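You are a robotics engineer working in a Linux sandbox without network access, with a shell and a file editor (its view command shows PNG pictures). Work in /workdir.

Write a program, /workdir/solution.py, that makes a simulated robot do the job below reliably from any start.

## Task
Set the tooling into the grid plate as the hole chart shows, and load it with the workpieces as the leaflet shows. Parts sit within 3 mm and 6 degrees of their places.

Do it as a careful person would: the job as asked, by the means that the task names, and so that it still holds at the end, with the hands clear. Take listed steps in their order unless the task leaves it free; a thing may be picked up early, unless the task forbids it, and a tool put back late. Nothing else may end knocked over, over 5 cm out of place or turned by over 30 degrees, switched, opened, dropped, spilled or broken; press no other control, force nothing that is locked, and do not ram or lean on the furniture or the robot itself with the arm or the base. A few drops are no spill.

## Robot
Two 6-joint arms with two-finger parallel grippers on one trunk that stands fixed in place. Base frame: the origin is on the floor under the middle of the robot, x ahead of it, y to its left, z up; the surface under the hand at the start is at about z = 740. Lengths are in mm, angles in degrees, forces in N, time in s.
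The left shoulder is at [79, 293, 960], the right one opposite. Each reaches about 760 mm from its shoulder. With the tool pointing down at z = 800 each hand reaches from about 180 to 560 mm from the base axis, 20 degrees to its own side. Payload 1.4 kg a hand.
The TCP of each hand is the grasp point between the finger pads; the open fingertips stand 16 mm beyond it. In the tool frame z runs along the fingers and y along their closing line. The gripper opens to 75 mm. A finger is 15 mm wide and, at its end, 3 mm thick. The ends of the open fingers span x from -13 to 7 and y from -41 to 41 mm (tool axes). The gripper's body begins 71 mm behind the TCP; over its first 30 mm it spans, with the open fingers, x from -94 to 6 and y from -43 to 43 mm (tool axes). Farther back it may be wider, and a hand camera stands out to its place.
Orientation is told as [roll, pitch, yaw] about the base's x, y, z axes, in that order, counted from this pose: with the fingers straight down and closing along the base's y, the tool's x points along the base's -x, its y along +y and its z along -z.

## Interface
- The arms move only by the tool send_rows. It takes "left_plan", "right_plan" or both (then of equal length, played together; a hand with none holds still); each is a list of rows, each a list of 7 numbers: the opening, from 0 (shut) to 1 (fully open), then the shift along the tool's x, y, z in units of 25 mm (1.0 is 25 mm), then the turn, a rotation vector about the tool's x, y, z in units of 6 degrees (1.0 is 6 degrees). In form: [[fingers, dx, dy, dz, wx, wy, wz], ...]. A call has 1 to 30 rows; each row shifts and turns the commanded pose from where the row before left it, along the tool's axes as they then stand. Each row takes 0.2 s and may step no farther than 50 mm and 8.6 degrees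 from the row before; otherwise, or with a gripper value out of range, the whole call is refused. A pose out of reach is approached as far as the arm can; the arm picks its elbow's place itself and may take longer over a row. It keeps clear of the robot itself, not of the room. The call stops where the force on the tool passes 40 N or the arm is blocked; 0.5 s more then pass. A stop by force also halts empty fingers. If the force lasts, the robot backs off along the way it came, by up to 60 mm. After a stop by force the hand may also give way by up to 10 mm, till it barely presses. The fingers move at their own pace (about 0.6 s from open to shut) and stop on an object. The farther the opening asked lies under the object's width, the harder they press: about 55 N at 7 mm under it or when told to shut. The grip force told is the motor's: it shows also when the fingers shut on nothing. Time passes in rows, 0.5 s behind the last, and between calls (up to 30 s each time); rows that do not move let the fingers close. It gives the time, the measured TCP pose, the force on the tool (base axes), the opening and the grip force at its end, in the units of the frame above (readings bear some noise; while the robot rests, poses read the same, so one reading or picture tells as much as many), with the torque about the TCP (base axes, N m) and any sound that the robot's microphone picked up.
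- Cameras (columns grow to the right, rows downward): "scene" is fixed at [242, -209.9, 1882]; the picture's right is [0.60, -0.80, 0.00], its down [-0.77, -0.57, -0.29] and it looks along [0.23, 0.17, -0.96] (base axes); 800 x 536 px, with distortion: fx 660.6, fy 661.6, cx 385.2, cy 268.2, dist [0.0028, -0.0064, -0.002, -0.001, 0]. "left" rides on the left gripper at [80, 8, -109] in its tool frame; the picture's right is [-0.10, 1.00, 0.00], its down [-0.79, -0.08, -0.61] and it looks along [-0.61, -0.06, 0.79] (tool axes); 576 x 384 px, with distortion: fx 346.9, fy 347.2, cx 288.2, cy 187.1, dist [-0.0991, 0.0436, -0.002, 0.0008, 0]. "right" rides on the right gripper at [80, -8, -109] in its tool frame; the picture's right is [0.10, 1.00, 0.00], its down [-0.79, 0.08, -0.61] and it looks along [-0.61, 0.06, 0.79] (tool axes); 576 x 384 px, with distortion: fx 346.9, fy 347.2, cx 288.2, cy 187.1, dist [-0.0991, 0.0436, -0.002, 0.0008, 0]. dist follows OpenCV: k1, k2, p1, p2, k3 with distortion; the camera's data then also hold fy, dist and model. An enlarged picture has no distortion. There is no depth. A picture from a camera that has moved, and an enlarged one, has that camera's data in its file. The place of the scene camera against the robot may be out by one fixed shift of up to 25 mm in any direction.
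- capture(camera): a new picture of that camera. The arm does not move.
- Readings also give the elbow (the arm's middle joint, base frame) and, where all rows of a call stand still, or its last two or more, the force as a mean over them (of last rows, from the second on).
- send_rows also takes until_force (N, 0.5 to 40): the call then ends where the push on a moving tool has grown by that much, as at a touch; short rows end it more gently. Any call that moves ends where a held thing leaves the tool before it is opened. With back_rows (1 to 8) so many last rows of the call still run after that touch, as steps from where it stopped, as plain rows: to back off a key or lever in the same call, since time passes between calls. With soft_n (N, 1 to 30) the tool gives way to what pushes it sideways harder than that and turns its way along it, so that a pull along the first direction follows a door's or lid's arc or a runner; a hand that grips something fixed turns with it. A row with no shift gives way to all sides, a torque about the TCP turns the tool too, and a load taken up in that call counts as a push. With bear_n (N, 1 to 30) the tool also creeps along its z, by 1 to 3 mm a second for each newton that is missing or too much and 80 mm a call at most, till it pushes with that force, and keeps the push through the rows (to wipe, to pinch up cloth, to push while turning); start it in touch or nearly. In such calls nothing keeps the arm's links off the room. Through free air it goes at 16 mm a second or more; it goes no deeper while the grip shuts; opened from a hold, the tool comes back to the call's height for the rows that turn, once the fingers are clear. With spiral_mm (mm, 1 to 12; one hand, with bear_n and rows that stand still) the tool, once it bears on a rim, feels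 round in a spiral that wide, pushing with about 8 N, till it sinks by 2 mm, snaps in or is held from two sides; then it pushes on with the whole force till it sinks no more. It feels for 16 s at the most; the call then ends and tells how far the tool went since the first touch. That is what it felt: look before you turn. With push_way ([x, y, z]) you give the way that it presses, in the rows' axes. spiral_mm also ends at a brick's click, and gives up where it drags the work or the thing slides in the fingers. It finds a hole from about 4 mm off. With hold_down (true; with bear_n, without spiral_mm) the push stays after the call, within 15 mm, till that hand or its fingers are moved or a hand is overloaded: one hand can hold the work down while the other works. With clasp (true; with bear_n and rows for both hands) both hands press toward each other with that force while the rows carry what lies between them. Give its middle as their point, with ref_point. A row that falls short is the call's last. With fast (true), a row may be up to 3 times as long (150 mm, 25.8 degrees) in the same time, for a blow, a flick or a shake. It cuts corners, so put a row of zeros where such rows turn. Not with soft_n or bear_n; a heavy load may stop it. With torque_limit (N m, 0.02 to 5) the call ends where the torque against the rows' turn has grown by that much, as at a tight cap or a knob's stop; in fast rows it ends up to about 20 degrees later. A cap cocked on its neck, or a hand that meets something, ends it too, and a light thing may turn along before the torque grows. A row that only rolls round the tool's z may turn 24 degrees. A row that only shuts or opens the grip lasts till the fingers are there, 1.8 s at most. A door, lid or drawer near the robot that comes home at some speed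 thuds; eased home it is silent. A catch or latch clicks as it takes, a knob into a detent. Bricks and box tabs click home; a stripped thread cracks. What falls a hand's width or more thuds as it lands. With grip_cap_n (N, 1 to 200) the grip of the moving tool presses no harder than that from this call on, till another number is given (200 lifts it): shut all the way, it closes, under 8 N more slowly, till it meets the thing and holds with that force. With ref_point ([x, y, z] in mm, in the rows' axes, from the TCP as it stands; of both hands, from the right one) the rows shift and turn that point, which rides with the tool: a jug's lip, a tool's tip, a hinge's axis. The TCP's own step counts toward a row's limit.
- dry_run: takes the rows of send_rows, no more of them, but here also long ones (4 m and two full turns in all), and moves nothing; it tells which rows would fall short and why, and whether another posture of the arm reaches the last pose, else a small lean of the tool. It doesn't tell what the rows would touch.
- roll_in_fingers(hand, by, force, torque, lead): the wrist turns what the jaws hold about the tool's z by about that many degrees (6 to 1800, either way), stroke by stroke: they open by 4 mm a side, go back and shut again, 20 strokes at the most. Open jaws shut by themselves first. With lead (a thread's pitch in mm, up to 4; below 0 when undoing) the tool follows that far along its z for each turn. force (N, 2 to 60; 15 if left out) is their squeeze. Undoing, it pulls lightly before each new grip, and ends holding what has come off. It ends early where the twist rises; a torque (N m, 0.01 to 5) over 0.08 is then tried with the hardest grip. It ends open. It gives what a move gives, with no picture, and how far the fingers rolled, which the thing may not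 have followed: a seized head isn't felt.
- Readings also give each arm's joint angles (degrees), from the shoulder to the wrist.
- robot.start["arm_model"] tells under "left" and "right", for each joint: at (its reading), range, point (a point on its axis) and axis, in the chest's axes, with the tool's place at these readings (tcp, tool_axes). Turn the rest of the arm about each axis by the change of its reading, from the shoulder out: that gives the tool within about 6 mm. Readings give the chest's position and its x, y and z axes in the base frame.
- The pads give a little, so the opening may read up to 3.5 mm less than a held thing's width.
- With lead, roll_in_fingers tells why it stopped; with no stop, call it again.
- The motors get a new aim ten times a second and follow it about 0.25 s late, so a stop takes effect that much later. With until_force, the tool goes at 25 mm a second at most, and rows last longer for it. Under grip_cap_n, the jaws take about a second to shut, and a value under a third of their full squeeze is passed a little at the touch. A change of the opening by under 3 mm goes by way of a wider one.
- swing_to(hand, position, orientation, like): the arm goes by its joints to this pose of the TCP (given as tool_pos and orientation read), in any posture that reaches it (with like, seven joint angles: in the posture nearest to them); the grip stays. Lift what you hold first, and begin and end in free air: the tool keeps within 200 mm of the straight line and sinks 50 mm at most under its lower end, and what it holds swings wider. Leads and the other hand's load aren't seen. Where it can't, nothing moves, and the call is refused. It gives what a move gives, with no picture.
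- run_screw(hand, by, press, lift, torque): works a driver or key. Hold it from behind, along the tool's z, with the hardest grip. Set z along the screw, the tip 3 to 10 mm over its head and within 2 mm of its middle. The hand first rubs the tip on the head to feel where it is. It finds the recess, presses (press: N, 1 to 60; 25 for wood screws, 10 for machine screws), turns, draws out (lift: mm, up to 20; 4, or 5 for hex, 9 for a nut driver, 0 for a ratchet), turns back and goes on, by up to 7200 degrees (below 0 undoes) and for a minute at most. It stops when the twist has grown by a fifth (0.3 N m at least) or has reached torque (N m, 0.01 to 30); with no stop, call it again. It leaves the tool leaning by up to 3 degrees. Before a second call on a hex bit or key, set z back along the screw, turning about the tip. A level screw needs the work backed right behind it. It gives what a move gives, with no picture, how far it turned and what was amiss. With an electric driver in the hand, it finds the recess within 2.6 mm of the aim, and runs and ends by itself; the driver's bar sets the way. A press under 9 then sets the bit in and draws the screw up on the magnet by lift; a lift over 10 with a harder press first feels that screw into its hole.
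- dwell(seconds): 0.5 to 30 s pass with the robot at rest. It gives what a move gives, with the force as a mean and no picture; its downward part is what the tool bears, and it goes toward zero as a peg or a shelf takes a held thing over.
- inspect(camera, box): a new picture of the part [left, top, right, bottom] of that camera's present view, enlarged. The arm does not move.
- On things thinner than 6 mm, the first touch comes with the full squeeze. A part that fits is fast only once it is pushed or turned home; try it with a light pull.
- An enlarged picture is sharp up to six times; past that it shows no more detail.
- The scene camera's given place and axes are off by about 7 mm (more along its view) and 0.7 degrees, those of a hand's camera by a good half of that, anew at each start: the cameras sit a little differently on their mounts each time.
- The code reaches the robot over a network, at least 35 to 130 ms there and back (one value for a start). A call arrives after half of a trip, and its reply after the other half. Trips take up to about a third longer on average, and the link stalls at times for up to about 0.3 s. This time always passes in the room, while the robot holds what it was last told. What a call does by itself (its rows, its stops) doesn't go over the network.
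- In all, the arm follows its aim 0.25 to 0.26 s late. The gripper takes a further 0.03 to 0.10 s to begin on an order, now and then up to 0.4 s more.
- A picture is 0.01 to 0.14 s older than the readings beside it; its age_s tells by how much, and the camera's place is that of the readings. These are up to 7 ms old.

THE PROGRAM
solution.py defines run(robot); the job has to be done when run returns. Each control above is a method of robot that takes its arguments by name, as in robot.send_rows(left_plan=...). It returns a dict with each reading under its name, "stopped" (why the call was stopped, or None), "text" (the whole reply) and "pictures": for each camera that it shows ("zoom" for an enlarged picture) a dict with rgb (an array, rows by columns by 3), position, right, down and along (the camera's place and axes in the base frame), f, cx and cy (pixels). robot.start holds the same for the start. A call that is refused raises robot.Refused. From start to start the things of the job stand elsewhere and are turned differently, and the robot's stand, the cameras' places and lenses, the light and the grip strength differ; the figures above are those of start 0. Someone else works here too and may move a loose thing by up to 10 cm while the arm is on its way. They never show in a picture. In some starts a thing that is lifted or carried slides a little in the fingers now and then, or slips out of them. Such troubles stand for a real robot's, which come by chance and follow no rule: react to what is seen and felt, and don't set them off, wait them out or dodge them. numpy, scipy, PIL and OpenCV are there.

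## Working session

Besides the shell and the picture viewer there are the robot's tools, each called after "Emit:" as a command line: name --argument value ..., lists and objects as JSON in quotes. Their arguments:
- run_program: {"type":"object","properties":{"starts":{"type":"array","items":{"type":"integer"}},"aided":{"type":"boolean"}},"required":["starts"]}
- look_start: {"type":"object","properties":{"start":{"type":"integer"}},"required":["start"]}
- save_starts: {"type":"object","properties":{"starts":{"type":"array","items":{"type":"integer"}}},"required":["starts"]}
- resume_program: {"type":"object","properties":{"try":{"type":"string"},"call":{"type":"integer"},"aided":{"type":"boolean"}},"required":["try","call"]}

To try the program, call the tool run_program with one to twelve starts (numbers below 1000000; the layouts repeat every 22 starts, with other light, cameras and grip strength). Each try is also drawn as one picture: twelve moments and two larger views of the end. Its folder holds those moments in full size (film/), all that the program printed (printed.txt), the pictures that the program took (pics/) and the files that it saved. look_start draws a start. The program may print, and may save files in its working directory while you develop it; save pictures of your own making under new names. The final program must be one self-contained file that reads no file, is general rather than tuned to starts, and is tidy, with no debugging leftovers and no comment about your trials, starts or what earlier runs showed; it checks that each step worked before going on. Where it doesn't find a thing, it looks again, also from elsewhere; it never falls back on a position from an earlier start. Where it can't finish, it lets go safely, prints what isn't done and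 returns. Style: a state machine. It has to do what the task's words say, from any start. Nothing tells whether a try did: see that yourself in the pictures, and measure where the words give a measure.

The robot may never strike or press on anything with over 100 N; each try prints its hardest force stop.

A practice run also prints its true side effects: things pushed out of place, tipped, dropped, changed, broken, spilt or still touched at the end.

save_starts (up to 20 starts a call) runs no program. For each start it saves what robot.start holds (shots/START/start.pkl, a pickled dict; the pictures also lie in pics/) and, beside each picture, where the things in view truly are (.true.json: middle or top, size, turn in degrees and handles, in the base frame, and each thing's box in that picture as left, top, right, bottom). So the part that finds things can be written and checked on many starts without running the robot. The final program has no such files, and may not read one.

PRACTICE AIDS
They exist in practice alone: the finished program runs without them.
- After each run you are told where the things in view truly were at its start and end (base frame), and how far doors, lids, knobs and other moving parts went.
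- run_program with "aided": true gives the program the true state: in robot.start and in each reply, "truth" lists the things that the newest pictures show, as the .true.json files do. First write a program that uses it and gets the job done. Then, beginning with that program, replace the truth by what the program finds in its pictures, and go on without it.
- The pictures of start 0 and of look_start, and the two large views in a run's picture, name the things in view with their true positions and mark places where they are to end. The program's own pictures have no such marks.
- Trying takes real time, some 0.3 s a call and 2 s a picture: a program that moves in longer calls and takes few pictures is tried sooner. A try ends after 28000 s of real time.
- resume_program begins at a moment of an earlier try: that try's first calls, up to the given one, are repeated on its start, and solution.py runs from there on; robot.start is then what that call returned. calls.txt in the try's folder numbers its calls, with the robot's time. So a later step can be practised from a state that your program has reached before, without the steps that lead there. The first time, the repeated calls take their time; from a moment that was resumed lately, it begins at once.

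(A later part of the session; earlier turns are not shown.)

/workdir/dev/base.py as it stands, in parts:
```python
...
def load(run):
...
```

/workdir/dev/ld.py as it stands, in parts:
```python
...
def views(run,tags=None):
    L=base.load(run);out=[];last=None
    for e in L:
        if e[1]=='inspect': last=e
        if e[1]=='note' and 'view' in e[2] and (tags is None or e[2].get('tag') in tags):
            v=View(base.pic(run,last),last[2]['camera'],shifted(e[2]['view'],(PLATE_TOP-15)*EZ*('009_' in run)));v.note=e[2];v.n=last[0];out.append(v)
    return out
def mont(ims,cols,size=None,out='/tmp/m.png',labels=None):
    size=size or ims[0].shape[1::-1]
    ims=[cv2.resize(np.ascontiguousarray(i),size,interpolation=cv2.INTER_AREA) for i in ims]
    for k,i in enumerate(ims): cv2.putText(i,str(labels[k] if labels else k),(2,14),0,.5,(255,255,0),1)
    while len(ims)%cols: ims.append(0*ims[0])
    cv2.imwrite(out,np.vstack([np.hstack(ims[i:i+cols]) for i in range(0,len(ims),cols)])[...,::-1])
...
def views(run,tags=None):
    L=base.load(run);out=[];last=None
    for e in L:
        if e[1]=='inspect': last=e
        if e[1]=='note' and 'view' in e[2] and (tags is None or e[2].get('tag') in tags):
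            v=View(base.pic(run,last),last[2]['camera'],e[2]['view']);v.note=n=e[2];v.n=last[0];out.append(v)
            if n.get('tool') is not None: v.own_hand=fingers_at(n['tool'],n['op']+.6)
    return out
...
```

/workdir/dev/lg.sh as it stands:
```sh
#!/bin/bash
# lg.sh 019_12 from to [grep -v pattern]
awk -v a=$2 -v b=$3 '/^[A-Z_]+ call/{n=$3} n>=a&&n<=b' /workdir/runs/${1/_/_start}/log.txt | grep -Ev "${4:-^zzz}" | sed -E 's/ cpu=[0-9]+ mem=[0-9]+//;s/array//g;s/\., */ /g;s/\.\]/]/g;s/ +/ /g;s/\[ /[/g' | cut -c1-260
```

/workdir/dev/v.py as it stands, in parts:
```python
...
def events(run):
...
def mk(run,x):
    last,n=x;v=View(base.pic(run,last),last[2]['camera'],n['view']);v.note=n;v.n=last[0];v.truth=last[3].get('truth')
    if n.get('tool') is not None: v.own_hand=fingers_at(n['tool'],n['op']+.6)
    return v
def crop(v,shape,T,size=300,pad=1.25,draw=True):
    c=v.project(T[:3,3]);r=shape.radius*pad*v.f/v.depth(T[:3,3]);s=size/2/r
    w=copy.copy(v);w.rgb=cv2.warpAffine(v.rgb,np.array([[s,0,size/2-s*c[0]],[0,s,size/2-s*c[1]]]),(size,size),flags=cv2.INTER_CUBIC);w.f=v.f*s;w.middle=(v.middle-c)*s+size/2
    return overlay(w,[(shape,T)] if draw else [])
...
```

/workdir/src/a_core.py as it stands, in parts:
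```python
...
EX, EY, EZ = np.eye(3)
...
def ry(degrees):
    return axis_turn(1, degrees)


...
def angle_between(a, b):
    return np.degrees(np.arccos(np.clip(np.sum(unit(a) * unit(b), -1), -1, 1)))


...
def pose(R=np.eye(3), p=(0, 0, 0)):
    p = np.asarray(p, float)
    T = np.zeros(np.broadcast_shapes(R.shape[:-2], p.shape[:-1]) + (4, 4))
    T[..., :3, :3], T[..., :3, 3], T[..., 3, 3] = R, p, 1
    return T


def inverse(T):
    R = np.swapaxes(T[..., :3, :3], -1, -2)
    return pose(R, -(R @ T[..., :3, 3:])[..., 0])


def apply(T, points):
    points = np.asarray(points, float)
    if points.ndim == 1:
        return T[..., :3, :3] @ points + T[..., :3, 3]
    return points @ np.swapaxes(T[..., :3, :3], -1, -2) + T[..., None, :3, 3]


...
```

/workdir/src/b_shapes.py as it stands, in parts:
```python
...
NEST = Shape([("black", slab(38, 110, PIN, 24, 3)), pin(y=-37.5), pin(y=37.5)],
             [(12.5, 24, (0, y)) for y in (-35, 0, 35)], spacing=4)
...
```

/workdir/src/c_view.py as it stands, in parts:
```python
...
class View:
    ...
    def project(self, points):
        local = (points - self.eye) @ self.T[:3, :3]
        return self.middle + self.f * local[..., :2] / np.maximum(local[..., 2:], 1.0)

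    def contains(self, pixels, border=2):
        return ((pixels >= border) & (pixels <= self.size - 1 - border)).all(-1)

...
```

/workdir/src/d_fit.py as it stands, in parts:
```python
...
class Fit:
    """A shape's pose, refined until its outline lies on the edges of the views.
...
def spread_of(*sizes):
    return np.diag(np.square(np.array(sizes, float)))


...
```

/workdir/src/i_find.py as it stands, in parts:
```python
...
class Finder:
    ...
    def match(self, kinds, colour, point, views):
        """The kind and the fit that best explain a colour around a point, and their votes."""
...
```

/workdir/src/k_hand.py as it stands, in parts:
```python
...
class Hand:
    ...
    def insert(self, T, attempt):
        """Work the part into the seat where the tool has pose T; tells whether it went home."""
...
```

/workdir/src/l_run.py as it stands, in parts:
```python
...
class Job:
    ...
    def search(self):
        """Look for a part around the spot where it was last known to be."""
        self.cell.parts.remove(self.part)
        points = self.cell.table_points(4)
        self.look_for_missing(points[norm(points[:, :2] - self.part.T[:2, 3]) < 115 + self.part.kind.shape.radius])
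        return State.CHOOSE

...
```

View /tmp/m.png

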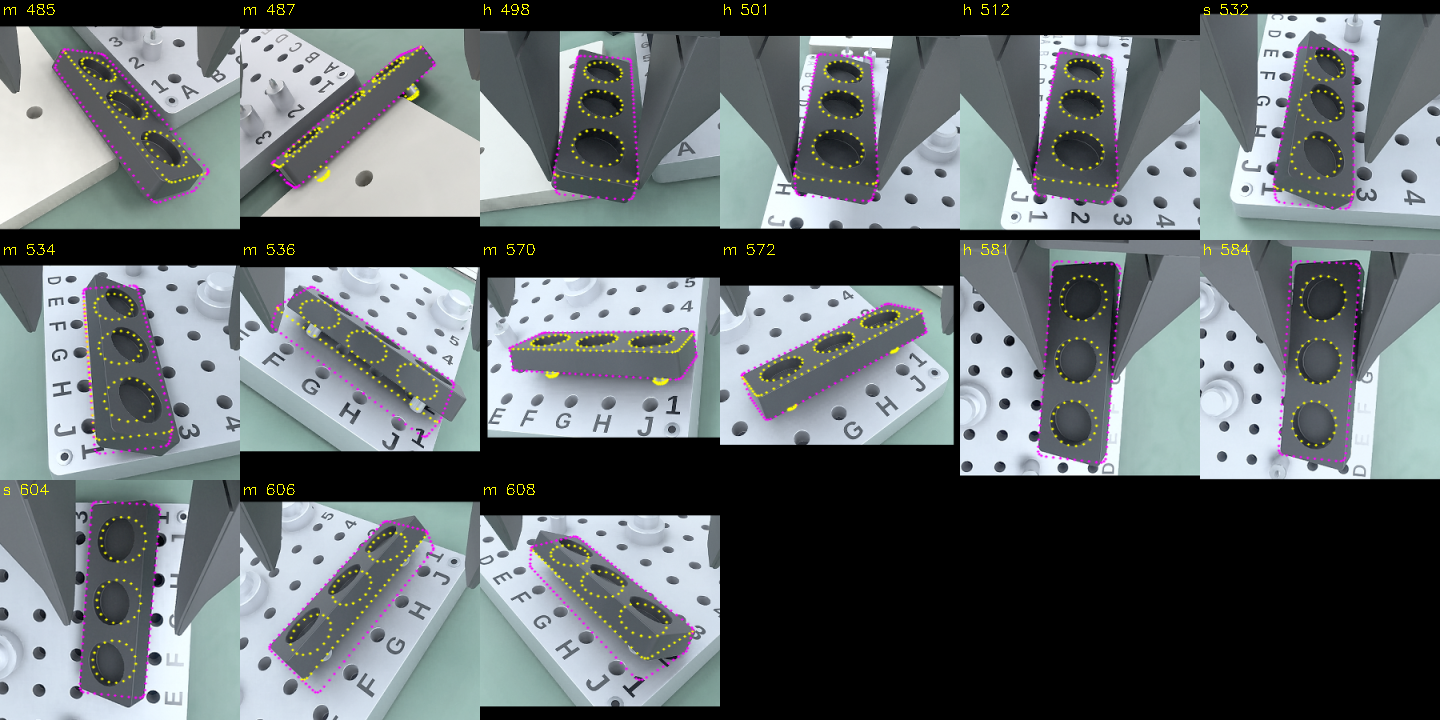

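```bash
cd /workdir && cat > dev/ins2.py <<'E'
import re,glob,sys,numpy as np
np.set_printoptions(precision=1,suppress=True,linewidth=220)
num=lambda s:[float(x) for x in re.findall(r'-?\d+\.?\d*',s)]
k=sys.argv[1]
for f in sorted(sum((glob.glob('runs/%s*/log.txt'%a) for a in sys.argv[2:]),[])):
    for l in open(f):
        if re.match('[A-Z_]+ call',l): st=l.split()[0];G=[];call=l.split()[2]
        if 'glide' in l: G.append(num(l)[:3])
        if 'hold' in l: op=num(l)[-1]
        if 'approach' in l: way=num(l)[1]
        if 'INSERT' in l and re.search(k,l):
            n=num(l);print(f[5:8],f[14:-8],call,l.split()[1][:4],'op',op,'way',int(way),'rise',n[1],np.array(n[2:]).astype(int),' '.join('%.0f/%.0f/%.0f'%tuple(g) for g in G[:3]+G[-1:]))
E
python dev/ins2.py 'nest|vee' 019 020
```

```text
019 1 170 vee op 19.9 way 1 rise -1.1 [-38  63 -26 -78  26  26] -5/1/-2 1/1/-7 -2/-0/-7 -1/-1/-1
019 1 202 vee op 19.9 way 1 rise -2.6 [-47  69 -36 -77  34  30] -2/-0/-1 2/-1/-7 -1/-5/-9 -1/-5/-2
019 1 458 knob op 37.4 way 1 rise -0.5 [ 10  42   3 -52  25  76] -3/-0/-2 2/-0/-4 0/-0/-7 1/-1/-1
019 10 171 vee op 19.8 way 1 rise -1.1 [-38  61 -24 -80  26  29] -6/0/-5 1/-1/-10 -2/-1/-6 -1/-2/-1
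019 10 249 vee op 19.6 way 1 rise -0.9 [ 25  46   6 -93 -16 -18] -5/0/-5 2/-0/-6 -2/0/-7 -1/-0/-1
019 10 483 knob op 37.6 way 1 rise -1.0 [ 19  50 -10 -39   1  71] -5/0/-4 2/0/-6 -2/1/-8 -1/0/-1
019 12 193 vee op 19.8 way 1 rise 1.0 [-16  54 -15 -65   8  12] -6/-0/-0 -2/-0/-1 -6/-1/3 -1/-1/1
019 12 231 vee op 65.6 way 1 rise -0.3 [-12  75 -56 -30 -46 -74] -4/0/-5 3/0/-6 1/0/-7 1/0/-0
019 12 535 knob op 37.4 way 1 rise -0.9 [ 33  57 -25 -47  21  53] -3/0/-2 0/1/-6 -3/0/-8 -2/0/-1
019 5 173 vee op 19.8 way 1 rise -0.3 [-15  54 -15 -65   7  14] -5/0/-4 2/0/-6 -1/0/-7 -1/-1/-0
019 5 201 vee op 19.8 way 1 rise 0.5 [-25  51  -5 -83  15  20] -5/0/-5 2/0/-6 -1/-0/-5 -1/0/1
019 5 411 knob op 37.1 way 1 rise -1.0 [-30  56 -22 -47 -27 -56] -4/0/-3 3/0/-6 0/1/-8 1/-0/-1
020 66 173 vee op 19.7 way 1 rise 0.6 [-38  62 -24 -79  27  27] -5/0/-4 2/0/-8 -1/-1/-4 -1/-2/1
020 66 276 vee op 19.7 way -1 rise -2.1 [  27   43   19 -115  -21  -21] -2/-0/-0 -3/0/-6 -1/1/-6 -0/1/-2
020 66 491 knob op 39.1 way 1 rise 8.8 [ 21  46  -5 -41  -2  66] -2/-0/-1 -6/-0/-2 -10/1/4 -10/1/9
020 66 502 knob op 39.1 way 1 rise 8.9 [ 21  46  -5 -42  -3  65] -3/1/-0 -3/0/-1 -8/-0/3 -8/0/9
020 66 511 knob op 39.1 way 1 rise 1.1 [ 22  44   0 -51  -6  65] -0/1/-1 2/0/-3 3/-1/-3 2/-2/1
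020 69 195 vee op 19.9 way -1 rise 0.0 [ 27  58 -14 -91 -22 -14] -3/-0/-0 -3/1/-6 -0/0/-6 -0/0/-0
020 69 265 vee op 19.6 way 1 rise -1.0 [ 17  58 -22 -73 -12  -9] -4/-0/-4 3/-0/-5 -0/1/-6 0/0/-1
020 69 521 knob op 37.2 way 1 rise -1.0 [  7  53 -18 -38  17  88] -4/0/-4 2/0/-6 -2/1/-6 0/-0/-1
020 72 169 vee op 19.8 way 1 rise 0.7 [-16  54 -16 -65   8  11] -5/-0/-3 2/-0/-5 -1/-1/-5 -1/-1/1
020 72 235 vee op 19.8 way 1 rise -0.2 [-25  56 -16 -71  14  18] -4/0/-4 2/0/-6 -1/-0/-4 0/-1/-0
020 72 499 knob op 37.2 way 1 rise -0.8 [-30  57 -23 -46 -26 -59] -3/1/-1 1/0/-6 -1/-1/-6 -1/-2/-1
020 73 169 vee op 19.7 way -1 rise -0.4 [-38  61 -21 -84  25  26] -4/-0/-2 -4/-1/-10 -0/-2/-6 -0/-3/-1
020 73 228 vee op 65.6 way 1 rise -1.2 [  5  74 -44 -34  39 -99] -0/-0/-0 3/-0/-5 0/-3/-8 1/-3/-1
020 73 444 knob op 37.1 way 1 rise -0.1 [ 20  50 -12 -37  -1  67] -3/-0/-1 1/0/-6 -2/1/-5 -0/1/-1
020 74 174 vee op 19.8 way -1 rise -2.7 [ -39   61  -16 -101   31   20] -0/-0/-1 -4/-2/-8 -2/-3/-9 -2/-3/-3
020 74 229 vee op 19.8 way -1 rise -1.7 [ 22  56 -10 -93 -15 -19] -3/0/-1 -4/0/-6 -2/0/-8 -2/-0/-2
020 74 610 knob op 37.6 way 1 rise -0.8 [  5  55 -18 -38   7 -99] -2/-0/-1 0/-0/-6 -3/-1/-5 -1/-1/-1
020 75 189 vee op 19.8 way -1 rise -2.4 [ 37  61 -19 -94 -28 -25] -2/0/-2 -3/1/-7 -1/2/-9 -1/2/-3
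020 75 500 knob op 39.0 way 1 rise 3.1 [ 17  54 -21 -38   5  69] -4/-0/-3 -8/-0/-4 -12/-2/-1 -11/-2/4
020 75 511 knob op 39.0 way 1 rise 2.9 [ 17  53 -19 -40   4  69] -5/0/-3 -5/0/-3 -10/-0/-0 -10/-1/4
020 75 587 knob op 39.4 way 1 rise 1.9 [  1  56  -5 -58  43 -95] 1/-0/-1 -2/0/-2 -6/-1/0 -4/1/1
020 75 660 knob op 39.4 way 1 rise 0.8 [  1  58 -10 -54  39 -93] 1/0/-0 7/0/-2 4/-1/-2 5/-1/1
020 77 204 vee op 19.8 way 1 rise -0.2 [-22  55 -15 -70  13  16] -5/-0/-4 2/0/-6 -1/0/-6 -1/0/-0
020 77 270 vee op 19.8 way 1 rise 0.2 [-30  59 -20 -73  19  21] -4/0/-1 1/0/-6 -2/-1/-5 -1/-1/0
020 77 490 knob op 37.4 way 1 rise 0.9 [ 26  49  -7 -59  28  60] 1/-0/0 4/0/-4 1/0/-5 0/0/0
020 79 161 vee op 19.7 way 1 rise -0.2 [-14  57 -22 -58   4  15] -3/0/-1 2/-1/-5 -1/-1/-5 -0/-1/-0
020 79 190 vee op 19.7 way -1 rise -1.5 [ -26   49    6 -101   17   19] -4/1/-2 -5/0/-8 -1/-0/-7 -1/-1/-2
020 79 722 knob op 37.4 way 1 rise 0.8 [-32  56 -23 -46 -22 -54] -3/1/-1 1/0/-6 -1/-0/-5 -1/-0/1
020 83 173 vee op 19.8 way 1 rise -1.5 [-32  67 -38 -66  22  22] -5/0/-3 1/0/-7 -1/-1/-6 -1/-1/-1
020 83 208 vee op 19.8 way 1 rise -0.4 [ 28  59 -20 -81 -20 -21] -4/-0/-5 2/-0/-6 -1/0/-6 -0/0/-0
020 83 712 knob op 37.2 way 1 rise 0.1 [  5  60 -22 -42  54  81] 0/-0/0 2/-0/-5 1/-1/-6 1/-0/0
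```

```bash
cd /workdir && cat dev/dims.py | head -20; python - <<'E'
import json,glob
for s in (0,9,1,3,5,8):
    f=glob.glob('shots/%d/pics/*scene*.true.json'%s)[0]
    d=json.load(open(f))
    d=d if isinstance(d,list) else d.get('things',d)
    for t in d:
        if 'nest' in t['name']: print(s,{k:v for k,v in t.items() if k not in('box',)})
E
grep -h "opening .* of 38" runs/019*/log.txt runs/020*/log.txt | tr '\n' ' '
```

```text
import sys;sys.path.insert(0,'/workdir/dev')
from v import *
import glob
def P(a,b,c=PIN): return "steel",turned((a,0),(4,b),(4,c))
M={'stud':(lambda r,zb,zt,rt,zs,rc:Shape([("steel",turned((r,zb),(r,zt))),pin(),("steel",turned((rt,zt),(rt,zs),(rc,33)))],spacing=1.5),[6.5,10,26,2,30,.8]),
'mandrel':(lambda r,zb,zt,r2,z2,r3:Shape([("steel",turned((r,zb),(r,zt))),pin(),("steel",turned((r2,zt),(r2,z2),(r3,34)))]),[15,10,21.8,10,32.1,8.2]),
'knob':(lambda r0,z0,r1,z1,z2,r3:Shape([('blue',turned((r0,0),(r0,z0))),('blue',turned((r1,z1),(r1,z2),(r3,20)))]),[11.8,8,12,8.8,17.6,10.3])}
for name in sys.argv[1:]:
    make,p=M[name];p=np.array(p,float);EXS=[]
    for run in sorted(glob.glob('runs/019*')):
        for n,note,V,w in events(run):
            T=note['T'];b=T[2,3]-KINDS[note['k']].shape.half[2]
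            if note['tag']=='measured' and note['k'].endswith(name) and T[2,2]>.99 and (abs(b)<4 or abs(b-13)<3):
                EXS.append((pose(p=T[:3,3]+EZ*((12 if b>6 else 0)-.5-b)),[mk(run,x) for x in V]))
    EXS=EXS[:12];S=spread_of(3,3,.01,.05,.05,.05)
    EXS=[(Fit(make(*p),T,S,V).T,V) for T,V in EXS]
    def score(p):
        s=make(*p);return np.mean([Fit(s,T,S,V,reaches=(2.5,1.2,1)).support for T,V in EXS])
    best=score(p);print(name,len(EXS),best)
    for step in(.3,.2,.1,.1):
0 {'name': 'knob nest', 'centre': [395.0, 11.0, 752.0], 'size': [110.0, 38.0, 24.0], 'yaw': 6.0, 'tilt': 32, 'foot_top_z': [732.0, 773.0]}
9 {'name': 'knob nest', 'centre': [505.0, 66.0, 752.0], 'size': [110.0, 38.0, 24.0], 'yaw': 0.0, 'tilt': 33, 'foot_top_z': [732.0, 773.0]}
1 {'name': 'knob nest', 'centre': [391.0, 140.0, 755.0], 'size': [110.0, 38.0, 24.0], 'yaw': 28.0, 'tilt': 5, 'foot_top_z': [738.0, 773.0]}
3 {'name': 'knob nest', 'centre': [453.0, -41.0, 753.0], 'size': [110.0, 38.0, 24.0], 'yaw': -168.0, 'tilt': 31, 'foot_top_z': [731.0, 775.0]}
5 {'name': 'knob nest', 'centre': [482.0, 294.0, 759.0], 'size': [110.0, 38.0, 24.0], 'yaw': -90.0, 'tilt': 0, 'foot_top_z': [747.0, 771.0]}
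8 {'name': 'knob nest', 'centre': [555.0, 96.0, 759.0], 'size': [110.0, 38.0, 24.0], 'yaw': -90.0, 'tilt': 0, 'foot_top_z': [747.0, 771.0]}
  opening 37.4 of 38   opening 37.6 of 38   opening 37.4 of 38   opening 37.1 of 38   opening 39.1 of 38   opening 37.2 of 38   opening 37.2 of 38   opening 37.4 of 38   opening 37.6 of 38   opening 37.6 of 38   opening 39.4 of 38   opening 39.4 of 38   opening 39.4 of 38   opening 37.4 of 38   opening 37.4 of 38   opening 37.2 of 38 
```

```bash
cd /workdir && cat > /tmp/t.py <<'E'
import sys;sys.path.insert(0,'/workdir/dev')
from v import *
ims=[]
for r,calls in (('020_start75',(498,581)),('020_start66',(489,492)),('020_start69',(522,))):
    run='runs/'+r
    for n,note,V,_ in events(run):
        if note['tag']=='held' and 'nest' in note['k'] and n in calls:
            v=mk(run,V[0]);v.doubt=.05;tool=v.note['tool'];best=None
            for a in range(-20,21,5):
                f=Fit(NEST,note['T']@pose(ry(a)),spread_of(3,3,3,6,6,6),[v],reaches=(4,2,1))
                if not best or f.support>best.support: best=f
            h=inverse(tool)@best.T
            print(r,n,'%.2f'%best.support,h[:3,3],'closing axis in part',h[1,:3],angle_between(abs(h[1,:3]),EX),'tips',apply(inverse(h),[[0,19.5,16],[0,-19.5,16]]).ravel()+np.tile(NEST.middle,2))
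            ims.append(crop(v,NEST,best.T,500,1.1))
mont(ims,3)
E
python /tmp/t.py
```

```text
020_start75 498 0.83 [-42.88   3.68  21.  ] closing axis in part [ 0.97 -0.02 -0.24] 13.863995414402691 tips [ 16.46  42.77   8.31 -21.4   43.72  17.61]
020_start75 581 0.85 [-4.61 -0.37 14.63] closing axis in part [0.95 0.   0.32] 18.393557920578672 tips [ 18.32   4.51  19.87 -18.69   4.5    7.56]
020_start66 489 0.85 [-1.47  1.13 16.01] closing axis in part [ 0.97  0.   -0.25] 14.48301000884155 tips [ 17.78   1.54   7.43 -19.98   1.4   17.19]
020_start66 492 0.83 [-1.39  1.17 15.84] closing axis in part [ 0.97  0.   -0.25] 14.432103618041452 tips [ 17.71   1.45   7.29 -20.06   1.33  17.01]
020_start69 522 0.80 [ 4.44 -0.42 21.42] closing axis in part [ 1.   -0.01  0.01] 0.597946426512576 tips [ 19.86  -2.71  18.66 -19.14  -2.4   18.4 ]
```

View /tmp/m.png

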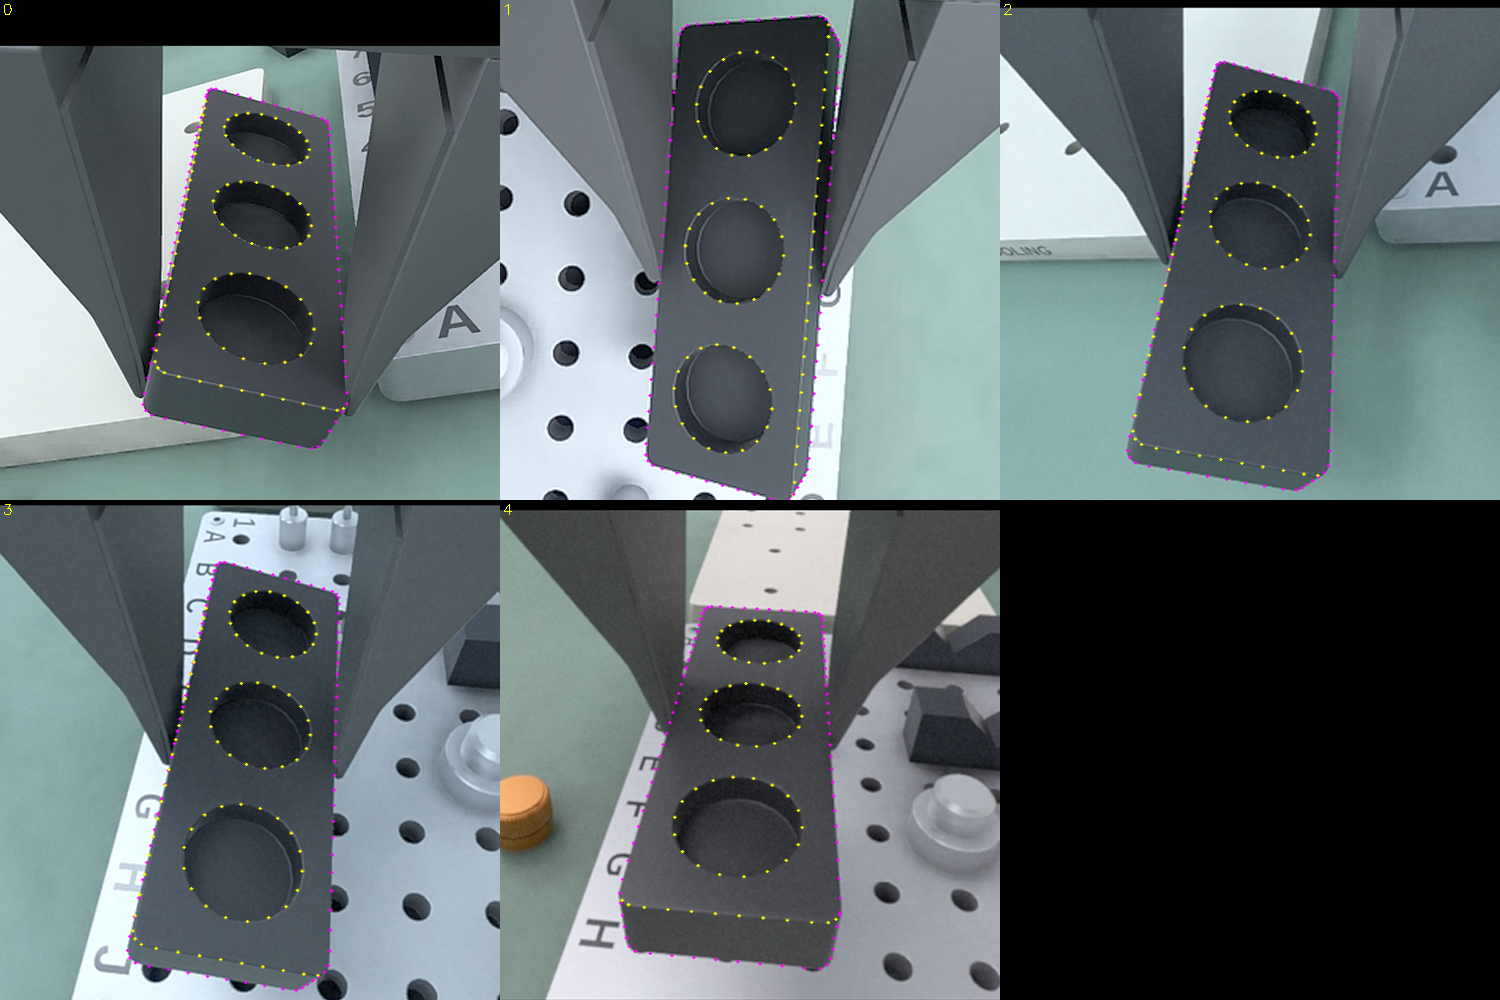

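```bash
cd /workdir; dev/lg.sh 020_73 457 500 'align|sight' | head -40; echo ----; dev/lg.sh 020_77 157 200 'glide|align|sight' | head -9; dev/lg.sh 020_77 643 690 'glide|align|sight' | head -9; echo ---;  dev/lg.sh 020_83 223 262 'align|sight' | head -32
```

```text
CHOOSE call 457 t=701 knob nest at F2-J2
EXAMINE call 457 t=701 shaft at A6-D6
 measure shaft 0.72/0.72 [101.75 -464.05 10.93] [-0.51 1.68 0.83] tilt 90 2
PLAN call 461 t=707 shaft at A6-D6
 plan 16.1 [('right', ([50 62 45]), ([-23 77 -52 -60 -35 -58]), ([19 55 -18 -67 35 65]))]
PICK call 461 t=707 shaft at A6-D6
 settle [-0.38 -1.55 2.64] load 0.0 -0.0
 glide [0.31 -1.63 0.99] [0. -0.08 -0.02] [-7.4 2. 1. ]
 opening 23.1 of 24
 glide [2.06 -1.45 6.59] [-0.5 -0.69 -0.4 ] [9.3 -4.1 -4.6]
CARRY call 469 t=733 shaft at A6-D6
 hold 0.47 (first 0.29) [-0.56 1.12 -0.8 0.65 11.03 0.62] opening 23.1
 target [50. 62. 45] True 5.0
PUT call 472 t=741 shaft at A6-D6
 hold 0.50 (first 0.44) [0.12 0.01 0.04 -0.01 -0.12 0.08] opening 23.1
 settle [0.55 1.28 -0.92] load 3.0 -0.0
 glide [-0.01 0.51 11. ] [0.3 -0.03 0.07] [-2.7 -1.3 2.2]
 glide [-0.06 0.14 -0.34] [0.04 0.08 -0. ] [-2.2 -1. -1.3]
 glide [-1.2 -1.42 -4.51] [-0.11 0.44 0.02] [3.4 0.2 -0.4]
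VERIFY call 480 t=752 shaft at A6-D6
 shown shaft at A6-D6 0.82 [0.01 -1.22 3.46 -4.43 -0.18 -0.14]
EXAMINE call 481 t=752 shaft at A6-D6
 measure shaft 0.77/0.78 [50.27 61.2 48.45] [0.27 -1.3 3.07] tilt 85 2
PLAN call 485 t=758 shaft at A6-D6
 plan 2.1 [('right', ([50 62 45]), ([20 56 -23 -58 25 66]), ([19 56 -19 -63 29 66]))]
PICK call 485 t=758 shaft at A6-D6
 settle [0.2 -1.1 0.4] load 0.0 +0.2
 glide [-0.07 1.21 0.23] [-0.22 0.06 -0.05] [-3.5 -1.7 -0.2]
 opening 23.1 of 24
 glide [0.48 -1.31 4.61] [-0.03 -0.26 -0.18] [0. 1. -3.8]
CARRY call 493 t=773 shaft at A6-D6
 hold 0.79 (first 0.79) [0.74 0.79 0.53 -0. -0.27 0.08] opening 23.1
 target [50. 62. 45] True 1.0
PUT call 496 t=775 shaft at A6-D6
 hold 0.78 (first 0.77) [-0.03 -0.02 0.12 0.01 -0.01 0.02] opening 23.1
 settle [2.47 -0.88 4.23] load 3.0 +0.3
 glide [-0.64 0.29 2.56] [-0.01 0.06 -0.05] [-0.3 -0.3 -2.8]
 glide [-2.4 -0.08 -1.26] [-0.21 0.53 -0.01] [0.6 -0.7 -1.7]
 glide [-2.32 -1.28 -5.28] [-0.13 0.79 -0.19] [6.1 1.2 -1.1]
----
CHOOSE call 157 t=208 
EXAMINE call 157 t=208 vee block at A5-A7
 measure vee block 0.15/0.16 [-160.52 436.62 19.09] [-4.35 10.43 1.75] tilt 165 2
SEARCH call 162 t=220 vee block at A5-A7
 found vee block [-133. 504. 10] 0.76
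CHOOSE call 189 t=242 vee block at A5-A7
EXAMINE call 189 t=242 vee block at A5-A7
 measure vee block 0.81/0.45 [-59.08 487.85 17.79] [-0.78 0.42 0.14] tilt 0 2
PLAN call 193 t=249 vee block at A5-A7
CHOOSE call 643 t=949 brass ring at F5
EXAMINE call 643 t=949 green knob at F2-J2
 measure green knob 0.55/0.44 [55.5 -135.77 12.45] [-1.32 -0.43 0.3 ] tilt 88 2
SEARCH call 647 t=955 green knob at F2-J2
 found green knob [56. -137. 12] 0.56
 measure green knob 0.47/0.62 [56.82 -135.74 10.68] [0.87 1.14 -1.06] tilt 90 2
CHOOSE call 683 t=1005 green knob at F2-J2
EXAMINE call 683 t=1005 green knob at F2-J2
 measure green knob 0.62/0.48 [56.87 -135.06 11. ] [0.06 0.68 -1.05] tilt 89 2
---
CHOOSE call 223 t=329 vee block at D5-D7
EXAMINE call 223 t=329 stud at A3
 measure stud 0.75/0.35 [-223.92 439.6 16.59] [-0.52 -0.31 0.63] tilt 0 2
PLAN call 228 t=344 stud at A3
 plan 0.8 [('left', ([-25 100 28]), ([8 15 63 -112 6 2]), ([-30 56 -17 -74 2 -2]))]
PICK call 228 t=344 stud at A3
 settle [1.8 -0.32 0.63] load 0.0 +0.4
 glide [-3.97 -0.42 -3.36] [-0.14 0.75 0.01] [0.2 -1. 1.6]
 glide [5.17 -0.17 4.25] [0.32 -1.05 -0.23] [1.8 0.2 -2.2]
 glide [-4.29 -0.57 -3.39] [-0.14 0.73 -0.12] [1.5 -0.5 1.4]
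 opening 11.8 of 13
 glide [5.48 -0.86 5.97] [0.06 -1.61 -0.33] [0.5 0.6 -2.1]
CARRY call 238 t=361 stud at A3
 hold 0.61 (first 0.60) [-0.81 -0.71 0.18 -0.45 -0.86 0.16] opening 11.8
 target [-25. 100. 28] True 1.9
PUT call 241 t=366 stud at A3
 hold 0.59 (first 0.57) [-0.1 -0.04 0.25 0.13 0.55 -0.09] opening 11.5
 approach cost -2.4 way 1, reverse -1.6
 settle [-0.52 -1.7 1.63] load 0.5 -0.1
 glide [-1.54 -0.43 -0.88] [0.21 0.19 -0.18] [-2. 1.6 2.8]
 glide [0.43 -0.37 -4.74] [0.03 -0.14 -0.18] [6.4 -3.2 0.6]
 glide [-2.3 -0.36 -3.19] [0.16 -0.28 -0.55] [1.9 -0.2 0.4]
STOP ['put', 'insert', 'glide', 'play'] stopped in row 2 (left hand): the force on the tool passed its limit at 40 N (the readings are from after the stop); the commanded pose is now the measured one [-30. 55. -15. -75. 2. -3]
RECOVER call 250 t=379 stud at A3
 glide [2.58 -0.29 3.31] [-0.27 -0.48 -0. ] [2.7 -1.4 -2.5]
CARRY call 253 t=383 stud at A3
 hold 0.60 (first 0.59) [-0.02 -0.01 -0.06 0.32 -0.52 -0.25] opening 11.5
 target [-25. 100. 28] True 1.7
PUT call 256 t=386 stud at A3
 hold 0.58 (first 0.57) [-0.27 -0.02 0.48 -0.12 0.41 0.06] opening 11.5
 approach cost -2.4 way 1, reverse -1.6
 settle [1.14 1.49 0.56] load 0.5 -0.2
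```

```bash
cd /workdir && dev/lg.sh 020_83 364 430 'align|sight' | head -34; echo ----;  dev/lg.sh 020_83 470 740 'align|sight|glide|settle|hold' | grep -vE "^(PUT|CARRY|PICK|PLAN)" | head -40
```

```text
CHOOSE call 364 t=547 stud at D2
EXAMINE call 364 t=547 mandrel at J6
 measure mandrel 0.80/0.56 [87.56 421.97 17.04] [1.72 0.29 -1.12] tilt 0 2
PLAN call 368 t=554 mandrel at J6
 plan 6.4 [('left', ([-205 85 15]), ([3 60 -14 -93 -0 -5]), ([-43 53 -13 -44 4 17])), ('right', ([50 -100 29]), ([38 56 -20 -33 -0 -60]), ([11 57 -15 -80 2 3]))]
PICK call 368 t=554 mandrel at J6
 settle [1.66 2.06 1.83] load 0.0 +0.1
 glide [-2.68 -0.44 -1.22] [-0.08 0.72 0.01] [-2.9 -0.3 0.4]
 glide [1.03 -0.4 1.49] [0.1 -0.39 -0.12] [-1. -0.5 1. ]
 glide [-0.28 -0.45 0.53] [0.02 -0.02 -0.07] [0.3 0.2 -0.2]
 opening 28.5 of 30
 glide [5.14 -0.24 8.52] [0.03 -1.33 -0.07] [3. 1.1 -1.7]
CARRY call 378 t=577 mandrel at J6
 hold 0.72 (first 0.71) [1.33 -0.76 0.13 0.27 0.29 -0.18] opening 28.5
 target [-205. 85. 15] False 0.0
PUT call 381 t=584 mandrel at J6
 hold 0.70 (first 0.68) [-0.14 -0.02 0.09 0.09 -0.31 0.09] opening 28.5
 settle [0.16 -0.34 1.48] load 0.6 +0.5
 glide [-1.72 0.18 0.84] [0.21 0.14 0.01] [0. 0.2 1.3]
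 glide [-0.12 0. -0.07] [0.01 0.01 0. ] [0.8 -1.1 0. ]
 glide [0.25 -0.09 -2.73] [0.04 0.04 -0.02] [3. -2.7 -2.3]
EXAMINE call 388 t=595 mandrel at J6
 measure mandrel 0.48/0.26 [-217.14 90.39 14.83] [-12.14 5.39 -0.47] tilt 40 2
SEARCH call 392 t=600 mandrel at J6
 found mandrel [-279. 147. 15] 0.31
 measure mandrel 0.17/0.16 [-278.43 143.34 16.14] [0.77 -3.58 0.67] tilt 159 2
CHOOSE call 419 t=637 mandrel at J6
EXAMINE call 419 t=637 mandrel at J6
 measure mandrel 0.78/0.56 [130.46 256.01 17.15] [2.24 0.3 -1.27] tilt 0 2
PLAN call 423 t=646 mandrel at J6
 plan 10.7 [('left', ([-205 85 15]), ([-12 74 -43 -77 4 -1]), ([-43 53 -15 -43 4 17])), ('right', ([50 -100 29]), ([38 56 -20 -33 -0 -60]), ([11 57 -15 -80 2 3]))]
PICK call 423 t=646 mandrel at J6
 settle [2.71 -3.31 7.55] load 0.0 +0.1
 glide [2.85 0.46 4.82] [-0.04 -0.74 0.01] [-5.4 0.8 1.9]
----
CHOOSE call 470 t=736 mandrel at J6
SURVEY call 470 t=736 mandrel at F5
CHOOSE call 564 t=816 mandrel at F5
SURVEY call 564 t=816 mandrel at F5
 found mandrel [-396. 261. 15] 0.71
 found mandrel [206. -3. 30] 0.42
CHOOSE call 662 t=905 mandrel at F5
EXAMINE call 662 t=905 mandrel at F5
 measure mandrel 0.46/0.35 [-395.82 261.87 15.4 ] [-0.1 0.55 -0.1 ] tilt 40 2
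 plan 6.9 [('left', ([25 -25 29]), ([-24 21 49 -56 -31 -60]), ([-39 72 -42 -83 9 3]))]
 opening 18.5 of 20
 target [25. -25. 29] True 2.3
 approach cost -0.3 way 1, reverse 0.3
 INSERT mandrel 0 rise -1.9 [-39. 73. -44. -81. 8. 3]
VERIFY call 693 t=965 mandrel at F5
 shown mandrel at F5 0.62 [0.5 -0.4 0.21 -0.18 -0.23 0.76]
CHOOSE call 694 t=965 mandrel at F5
EXAMINE call 694 t=965 knob nest at F2-J2
 measure knob nest 0.82/0.41 [-162.16 351.49 12.73] [-1.07 1.96 2.12] tilt 0 2
 plan 4.4 [('right', ([-50 -62 24]), ([56 73 -38 -86 5 4]), ([5 60 -22 -42 53 82]))]
 opening 37.2 of 38
 target [-50. -62. 24] True 1.0
 approach cost -2.4 way 1, reverse -1.0
 INSERT knob nest 0 rise 0.1 [5. 60. -22. -42. 54. 81]
VERIFY call 724 t=1026 knob nest at F2-J2
 shown knob nest at F2-J2 0.82 [0.22 0.41 -0.18 0.04 -0.39 -0.04]
CHOOSE call 725 t=1026 knob nest at F2-J2
EXAMINE call 725 t=1026 shaft at A6-D6
 measure shaft 0.70/0.72 [171.68 -182.16 12.03] [1.23 0.51 -0.21] tilt 90 2
CHOOSE call 729 t=1032 shaft at A6-D6
EXAMINE call 729 t=1032 shaft at A6-D6
 measure shaft 0.71/0.72 [171.36 -182.23 12.34] [-0.31 -0.08 0.25] tilt 90 2
 plan 30.9 [('right', ([-305 85 12]), ([10 83 -55 -70 -1 89]), ([56 54 -15 -36 -0 12])), ('right', ([50 62 45]), ([51 29 38 -93 8 14]), ([25 67 -37 -66 15 67]))]
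 opening 15.2 of 16
```

```bash
cd /workdir && cat > dev/tr.py <<'E'
"""tr.py 020_83 name from to : truth track"""
import sys;sys.path.insert(0,'/workdir/dev')
import base
L=base.load('runs/'+sys.argv[1].replace('_','_start'));last={};t=0
for e in L:
    t=e[3].get('time_s',t)
    if int(sys.argv[3])<=e[0]<=int(sys.argv[4]):
        for x in e[3].get('truth') or []:
            if sys.argv[2] in x['name']:
                s=(x.get('centre'),x.get('yaw'),x.get('tilt'))
                if last.get(x['name'])!=s: print(e[0],'t=%.0f'%t,x['name'],*s)
                last[x['name']]=s
E
python dev/tr.py 020_83 mandrel 380 670 | awk 'NR<16||NR%6==0'
```

```text
380 t=583 ring mandrel [376.0, 5.0, 802.0] -19.0 42
380 t=583 ring mandrel [711.0, 176.0, 757.0] 179.0 0
381 t=584 ring mandrel [376.0, 5.0, 802.0] -19.0 42
381 t=584 ring mandrel [711.0, 176.0, 757.0] 179.0 0
382 t=584 ring mandrel [376.0, 5.0, 802.0] -19.0 42
382 t=584 ring mandrel [711.0, 176.0, 757.0] 179.0 0
383 t=587 ring mandrel [375.0, 6.0, 769.0] -18.0 42
383 t=587 ring mandrel [711.0, 176.0, 757.0] 179.0 0
384 t=590 ring mandrel [374.0, 7.0, 756.0] -18.0 42
384 t=590 ring mandrel [711.0, 176.0, 757.0] 179.0 0
385 t=591 ring mandrel [374.0, 7.0, 756.0] -18.0 42
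385 t=591 ring mandrel [711.0, 176.0, 757.0] 179.0 0
386 t=592 ring mandrel [374.0, 7.0, 756.0] -18.0 42
386 t=592 ring mandrel [711.0, 176.0, 757.0] 179.0 0
387 t=593 ring mandrel [370.0, 4.0, 755.0] -8.0 39
388 t=595 ring mandrel [711.0, 176.0, 757.0] 179.0 0
391 t=600 ring mandrel [711.0, 176.0, 757.0] 179.0 0
394 t=612 ring mandrel [711.0, 176.0, 757.0] 179.0 0
397 t=613 ring mandrel [711.0, 176.0, 757.0] 179.0 0
400 t=615 ring mandrel [711.0, 176.0, 757.0] 179.0 0
403 t=617 ring mandrel [711.0, 176.0, 757.0] 179.0 0
406 t=622 ring mandrel [711.0, 176.0, 757.0] 179.0 0
409 t=627 ring mandrel [711.0, 176.0, 757.0] 179.0 0
412 t=628 ring mandrel [711.0, 176.0, 757.0] 179.0 0
415 t=630 ring mandrel [711.0, 176.0, 757.0] 179.0 0
418 t=637 ring mandrel [711.0, 176.0, 757.0] 179.0 0
421 t=642 ring mandrel [711.0, 176.0, 757.0] 179.0 0
424 t=655 ring mandrel [711.0, 176.0, 757.0] 179.0 0
427 t=658 ring mandrel [711.0, 176.0, 757.0] 179.0 0
430 t=664 ring mandrel [711.0, 176.0, 757.0] 179.0 0
433 t=668 ring mandrel [712.0, 175.0, 794.0] 179.0 1
436 t=674 ring mandrel [377.0, 5.0, 817.0] 168.0 41
439 t=680 ring mandrel [375.0, 7.0, 755.0] 170.0 42
442 t=684 ring mandrel [374.0, 7.0, 755.0] 170.0 40
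445 t=687 ring mandrel [374.0, 7.0, 755.0] 170.0 40
448 t=697 ring mandrel [374.0, 7.0, 755.0] 170.0 40
451 t=706 ring mandrel [374.0, 7.0, 755.0] 170.0 40
454 t=710 ring mandrel [374.0, 7.0, 755.0] 170.0 40
457 t=713 ring mandrel [375.0, 8.0, 790.0] 171.0 39
460 t=719 ring mandrel [632.0, -178.0, 838.0] -153.0 1
463 t=724 ring mandrel [631.0, -179.0, 779.0] -153.0 8
466 t=732 ring mandrel [630.0, -180.0, 769.0] -154.0 0
469 t=736 ring mandrel [630.0, -180.0, 769.0] -154.0 0
472 t=740 ring mandrel [630.0, -180.0, 769.0] -154.0 0
475 t=743 ring mandrel [630.0, -180.0, 769.0] -154.0 0
478 t=745 ring mandrel [630.0, -180.0, 769.0] -154.0 0
481 t=747 ring mandrel [630.0, -180.0, 769.0] -154.0 0
484 t=749 ring mandrel [630.0, -180.0, 769.0] -154.0 0
487 t=751 ring mandrel [630.0, -180.0, 769.0] -154.0 0
490 t=753 ring mandrel [630.0, -180.0, 769.0] -154.0 0
493 t=756 ring mandrel [630.0, -180.0, 769.0] -154.0 0
496 t=758 ring mandrel [630.0, -180.0, 769.0] -154.0 0
499 t=760 ring mandrel [630.0, -180.0, 769.0] -154.0 0
502 t=762 ring mandrel [630.0, -180.0, 769.0] -154.0 0
505 t=765 ring mandrel [630.0, -180.0, 769.0] -154.0 0
508 t=767 ring mandrel [630.0, -180.0, 769.0] -154.0 0
511 t=770 ring mandrel [630.0, -180.0, 769.0] -154.0 0
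514 t=772 ring mandrel [630.0, -180.0, 769.0] -154.0 0
517 t=774 ring mandrel [630.0, -180.0, 769.0] -154.0 0
520 t=776 ring mandrel [630.0, -180.0, 769.0] -154.0 0
523 t=785 ring mandrel [630.0, -180.0, 769.0] -154.0 0
526 t=787 ring mandrel [630.0, -180.0, 769.0] -154.0 0
529 t=790 ring mandrel [630.0, -180.0, 769.0] -154.0 0
532 t=791 ring mandrel [630.0, -180.0, 769.0] -154.0 0
535 t=794 ring mandrel [630.0, -180.0, 769.0] -154.0 0
538 t=797 ring mandrel [630.0, -180.0, 769.0] -154.0 0
541 t=799 ring mandrel [630.0, -180.0, 769.0] -154.0 0
544 t=802 ring mandrel [630.0, -180.0, 769.0] -154.0 0
547 t=804 ring mandrel [630.0, -180.0, 769.0] -154.0 0
550 t=807 ring mandrel [630.0, -180.0, 769.0] -154.0 0
553 t=810 ring mandrel [630.0, -180.0, 769.0] -154.0 0
556 t=812 ring mandrel [630.0, -180.0, 769.0] -154.0 0
559 t=814 ring mandrel [630.0, -180.0, 769.0] -154.0 0
562 t=816 ring mandrel [630.0, -180.0, 769.0] -154.0 0
565 t=822 ring mandrel [630.0, -180.0, 769.0] -154.0 0
568 t=825 ring mandrel [630.0, -180.0, 769.0] -154.0 0
571 t=828 ring mandrel [630.0, -180.0, 769.0] -154.0 0
574 t=830 ring mandrel [630.0, -180.0, 769.0] -154.0 0
577 t=833 ring mandrel [630.0, -180.0, 769.0] -154.0 0
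580 t=835 ring mandrel [630.0, -180.0, 769.0] -154.0 0
583 t=838 ring mandrel [630.0, -180.0, 769.0] -154.0 0
586 t=840 ring mandrel [630.0, -180.0, 769.0] -154.0 0
589 t=843 ring mandrel [630.0, -180.0, 769.0] -154.0 0
592 t=846 ring mandrel [630.0, -180.0, 769.0] -154.0 0
595 t=847 ring mandrel [630.0, -180.0, 769.0] -154.0 0
598 t=849 ring mandrel [630.0, -180.0, 769.0] -154.0 0
601 t=851 ring mandrel [630.0, -180.0, 769.0] -154.0 0
604 t=854 ring mandrel [630.0, -180.0, 769.0] -154.0 0
607 t=857 ring mandrel [630.0, -180.0, 769.0] -154.0 0
610 t=860 ring mandrel [630.0, -180.0, 769.0] -154.0 0
613 t=863 ring mandrel [630.0, -180.0, 769.0] -154.0 0
616 t=865 ring mandrel [630.0, -180.0, 769.0] -154.0 0
619 t=867 ring mandrel [630.0, -180.0, 769.0] -154.0 0
622 t=875 ring mandrel [630.0, -180.0, 769.0] -154.0 0
625 t=878 ring mandrel [630.0, -180.0, 769.0] -154.0 0
628 t=880 ring mandrel [630.0, -180.0, 769.0] -154.0 0
631 t=882 ring mandrel [630.0, -180.0, 769.0] -154.0 0
634 t=884 ring mandrel [630.0, -180.0, 769.0] -154.0 0
637 t=886 ring mandrel [630.0, -180.0, 769.0] -154.0 0
640 t=888 ring mandrel [630.0, -180.0, 769.0] -154.0 0
643 t=891 ring mandrel [630.0, -180.0, 769.0] -154.0 0
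646 t=893 ring mandrel [630.0, -180.0, 769.0] -154.0 0
649 t=896 ring mandrel [630.0, -180.0, 769.0] -154.0 0
652 t=899 ring mandrel [630.0, -180.0, 769.0] -154.0 0
655 t=901 ring mandrel [630.0, -180.0, 769.0] -154.0 0
658 t=903 ring mandrel [630.0, -180.0, 769.0] -154.0 0
661 t=905 ring mandrel [630.0, -180.0, 769.0] -154.0 0
664 t=913 ring mandrel [630.0, -180.0, 769.0] -154.0 0
667 t=925 ring mandrel [630.0, -180.0, 769.0] -154.0 0
670 t=928 ring mandrel [630.0, -180.0, 769.0] -154.0 0
```

```bash
cd /workdir && sed -i 's/if last.get(x\[.name.\])!=s:/if s not in last.setdefault("l",[]):/; s/last\[x\[.name.\]\]=s/last["l"].append(s)/' dev/tr.py && cat > /tmp/t.py <<'E'
import sys;sys.path.insert(0,'/workdir/dev')
from v import *
V=[v for v in views('runs/020_start83',('EXAMINE','SEARCH')) if 388<=v.n<=419]
ims=[];lab=[]
for v in V:
    P=np.linspace([-205,85,15],[-396,261,15],8)
    if v.contains(v.project(P)).sum()>=1:
        im=v.rgb.copy()
        for k,p in enumerate(v.project(P)): cv2.putText(im,str(k),tuple(int(x) for x in np.clip(p,-99,999)),0,.7,(255,0,0),2)
        ims.append(im);lab.append(v.n)
mont(ims[:20],5,(300,200),labels=lab)
E
python /tmp/t.py
```

```text
(no output)
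```

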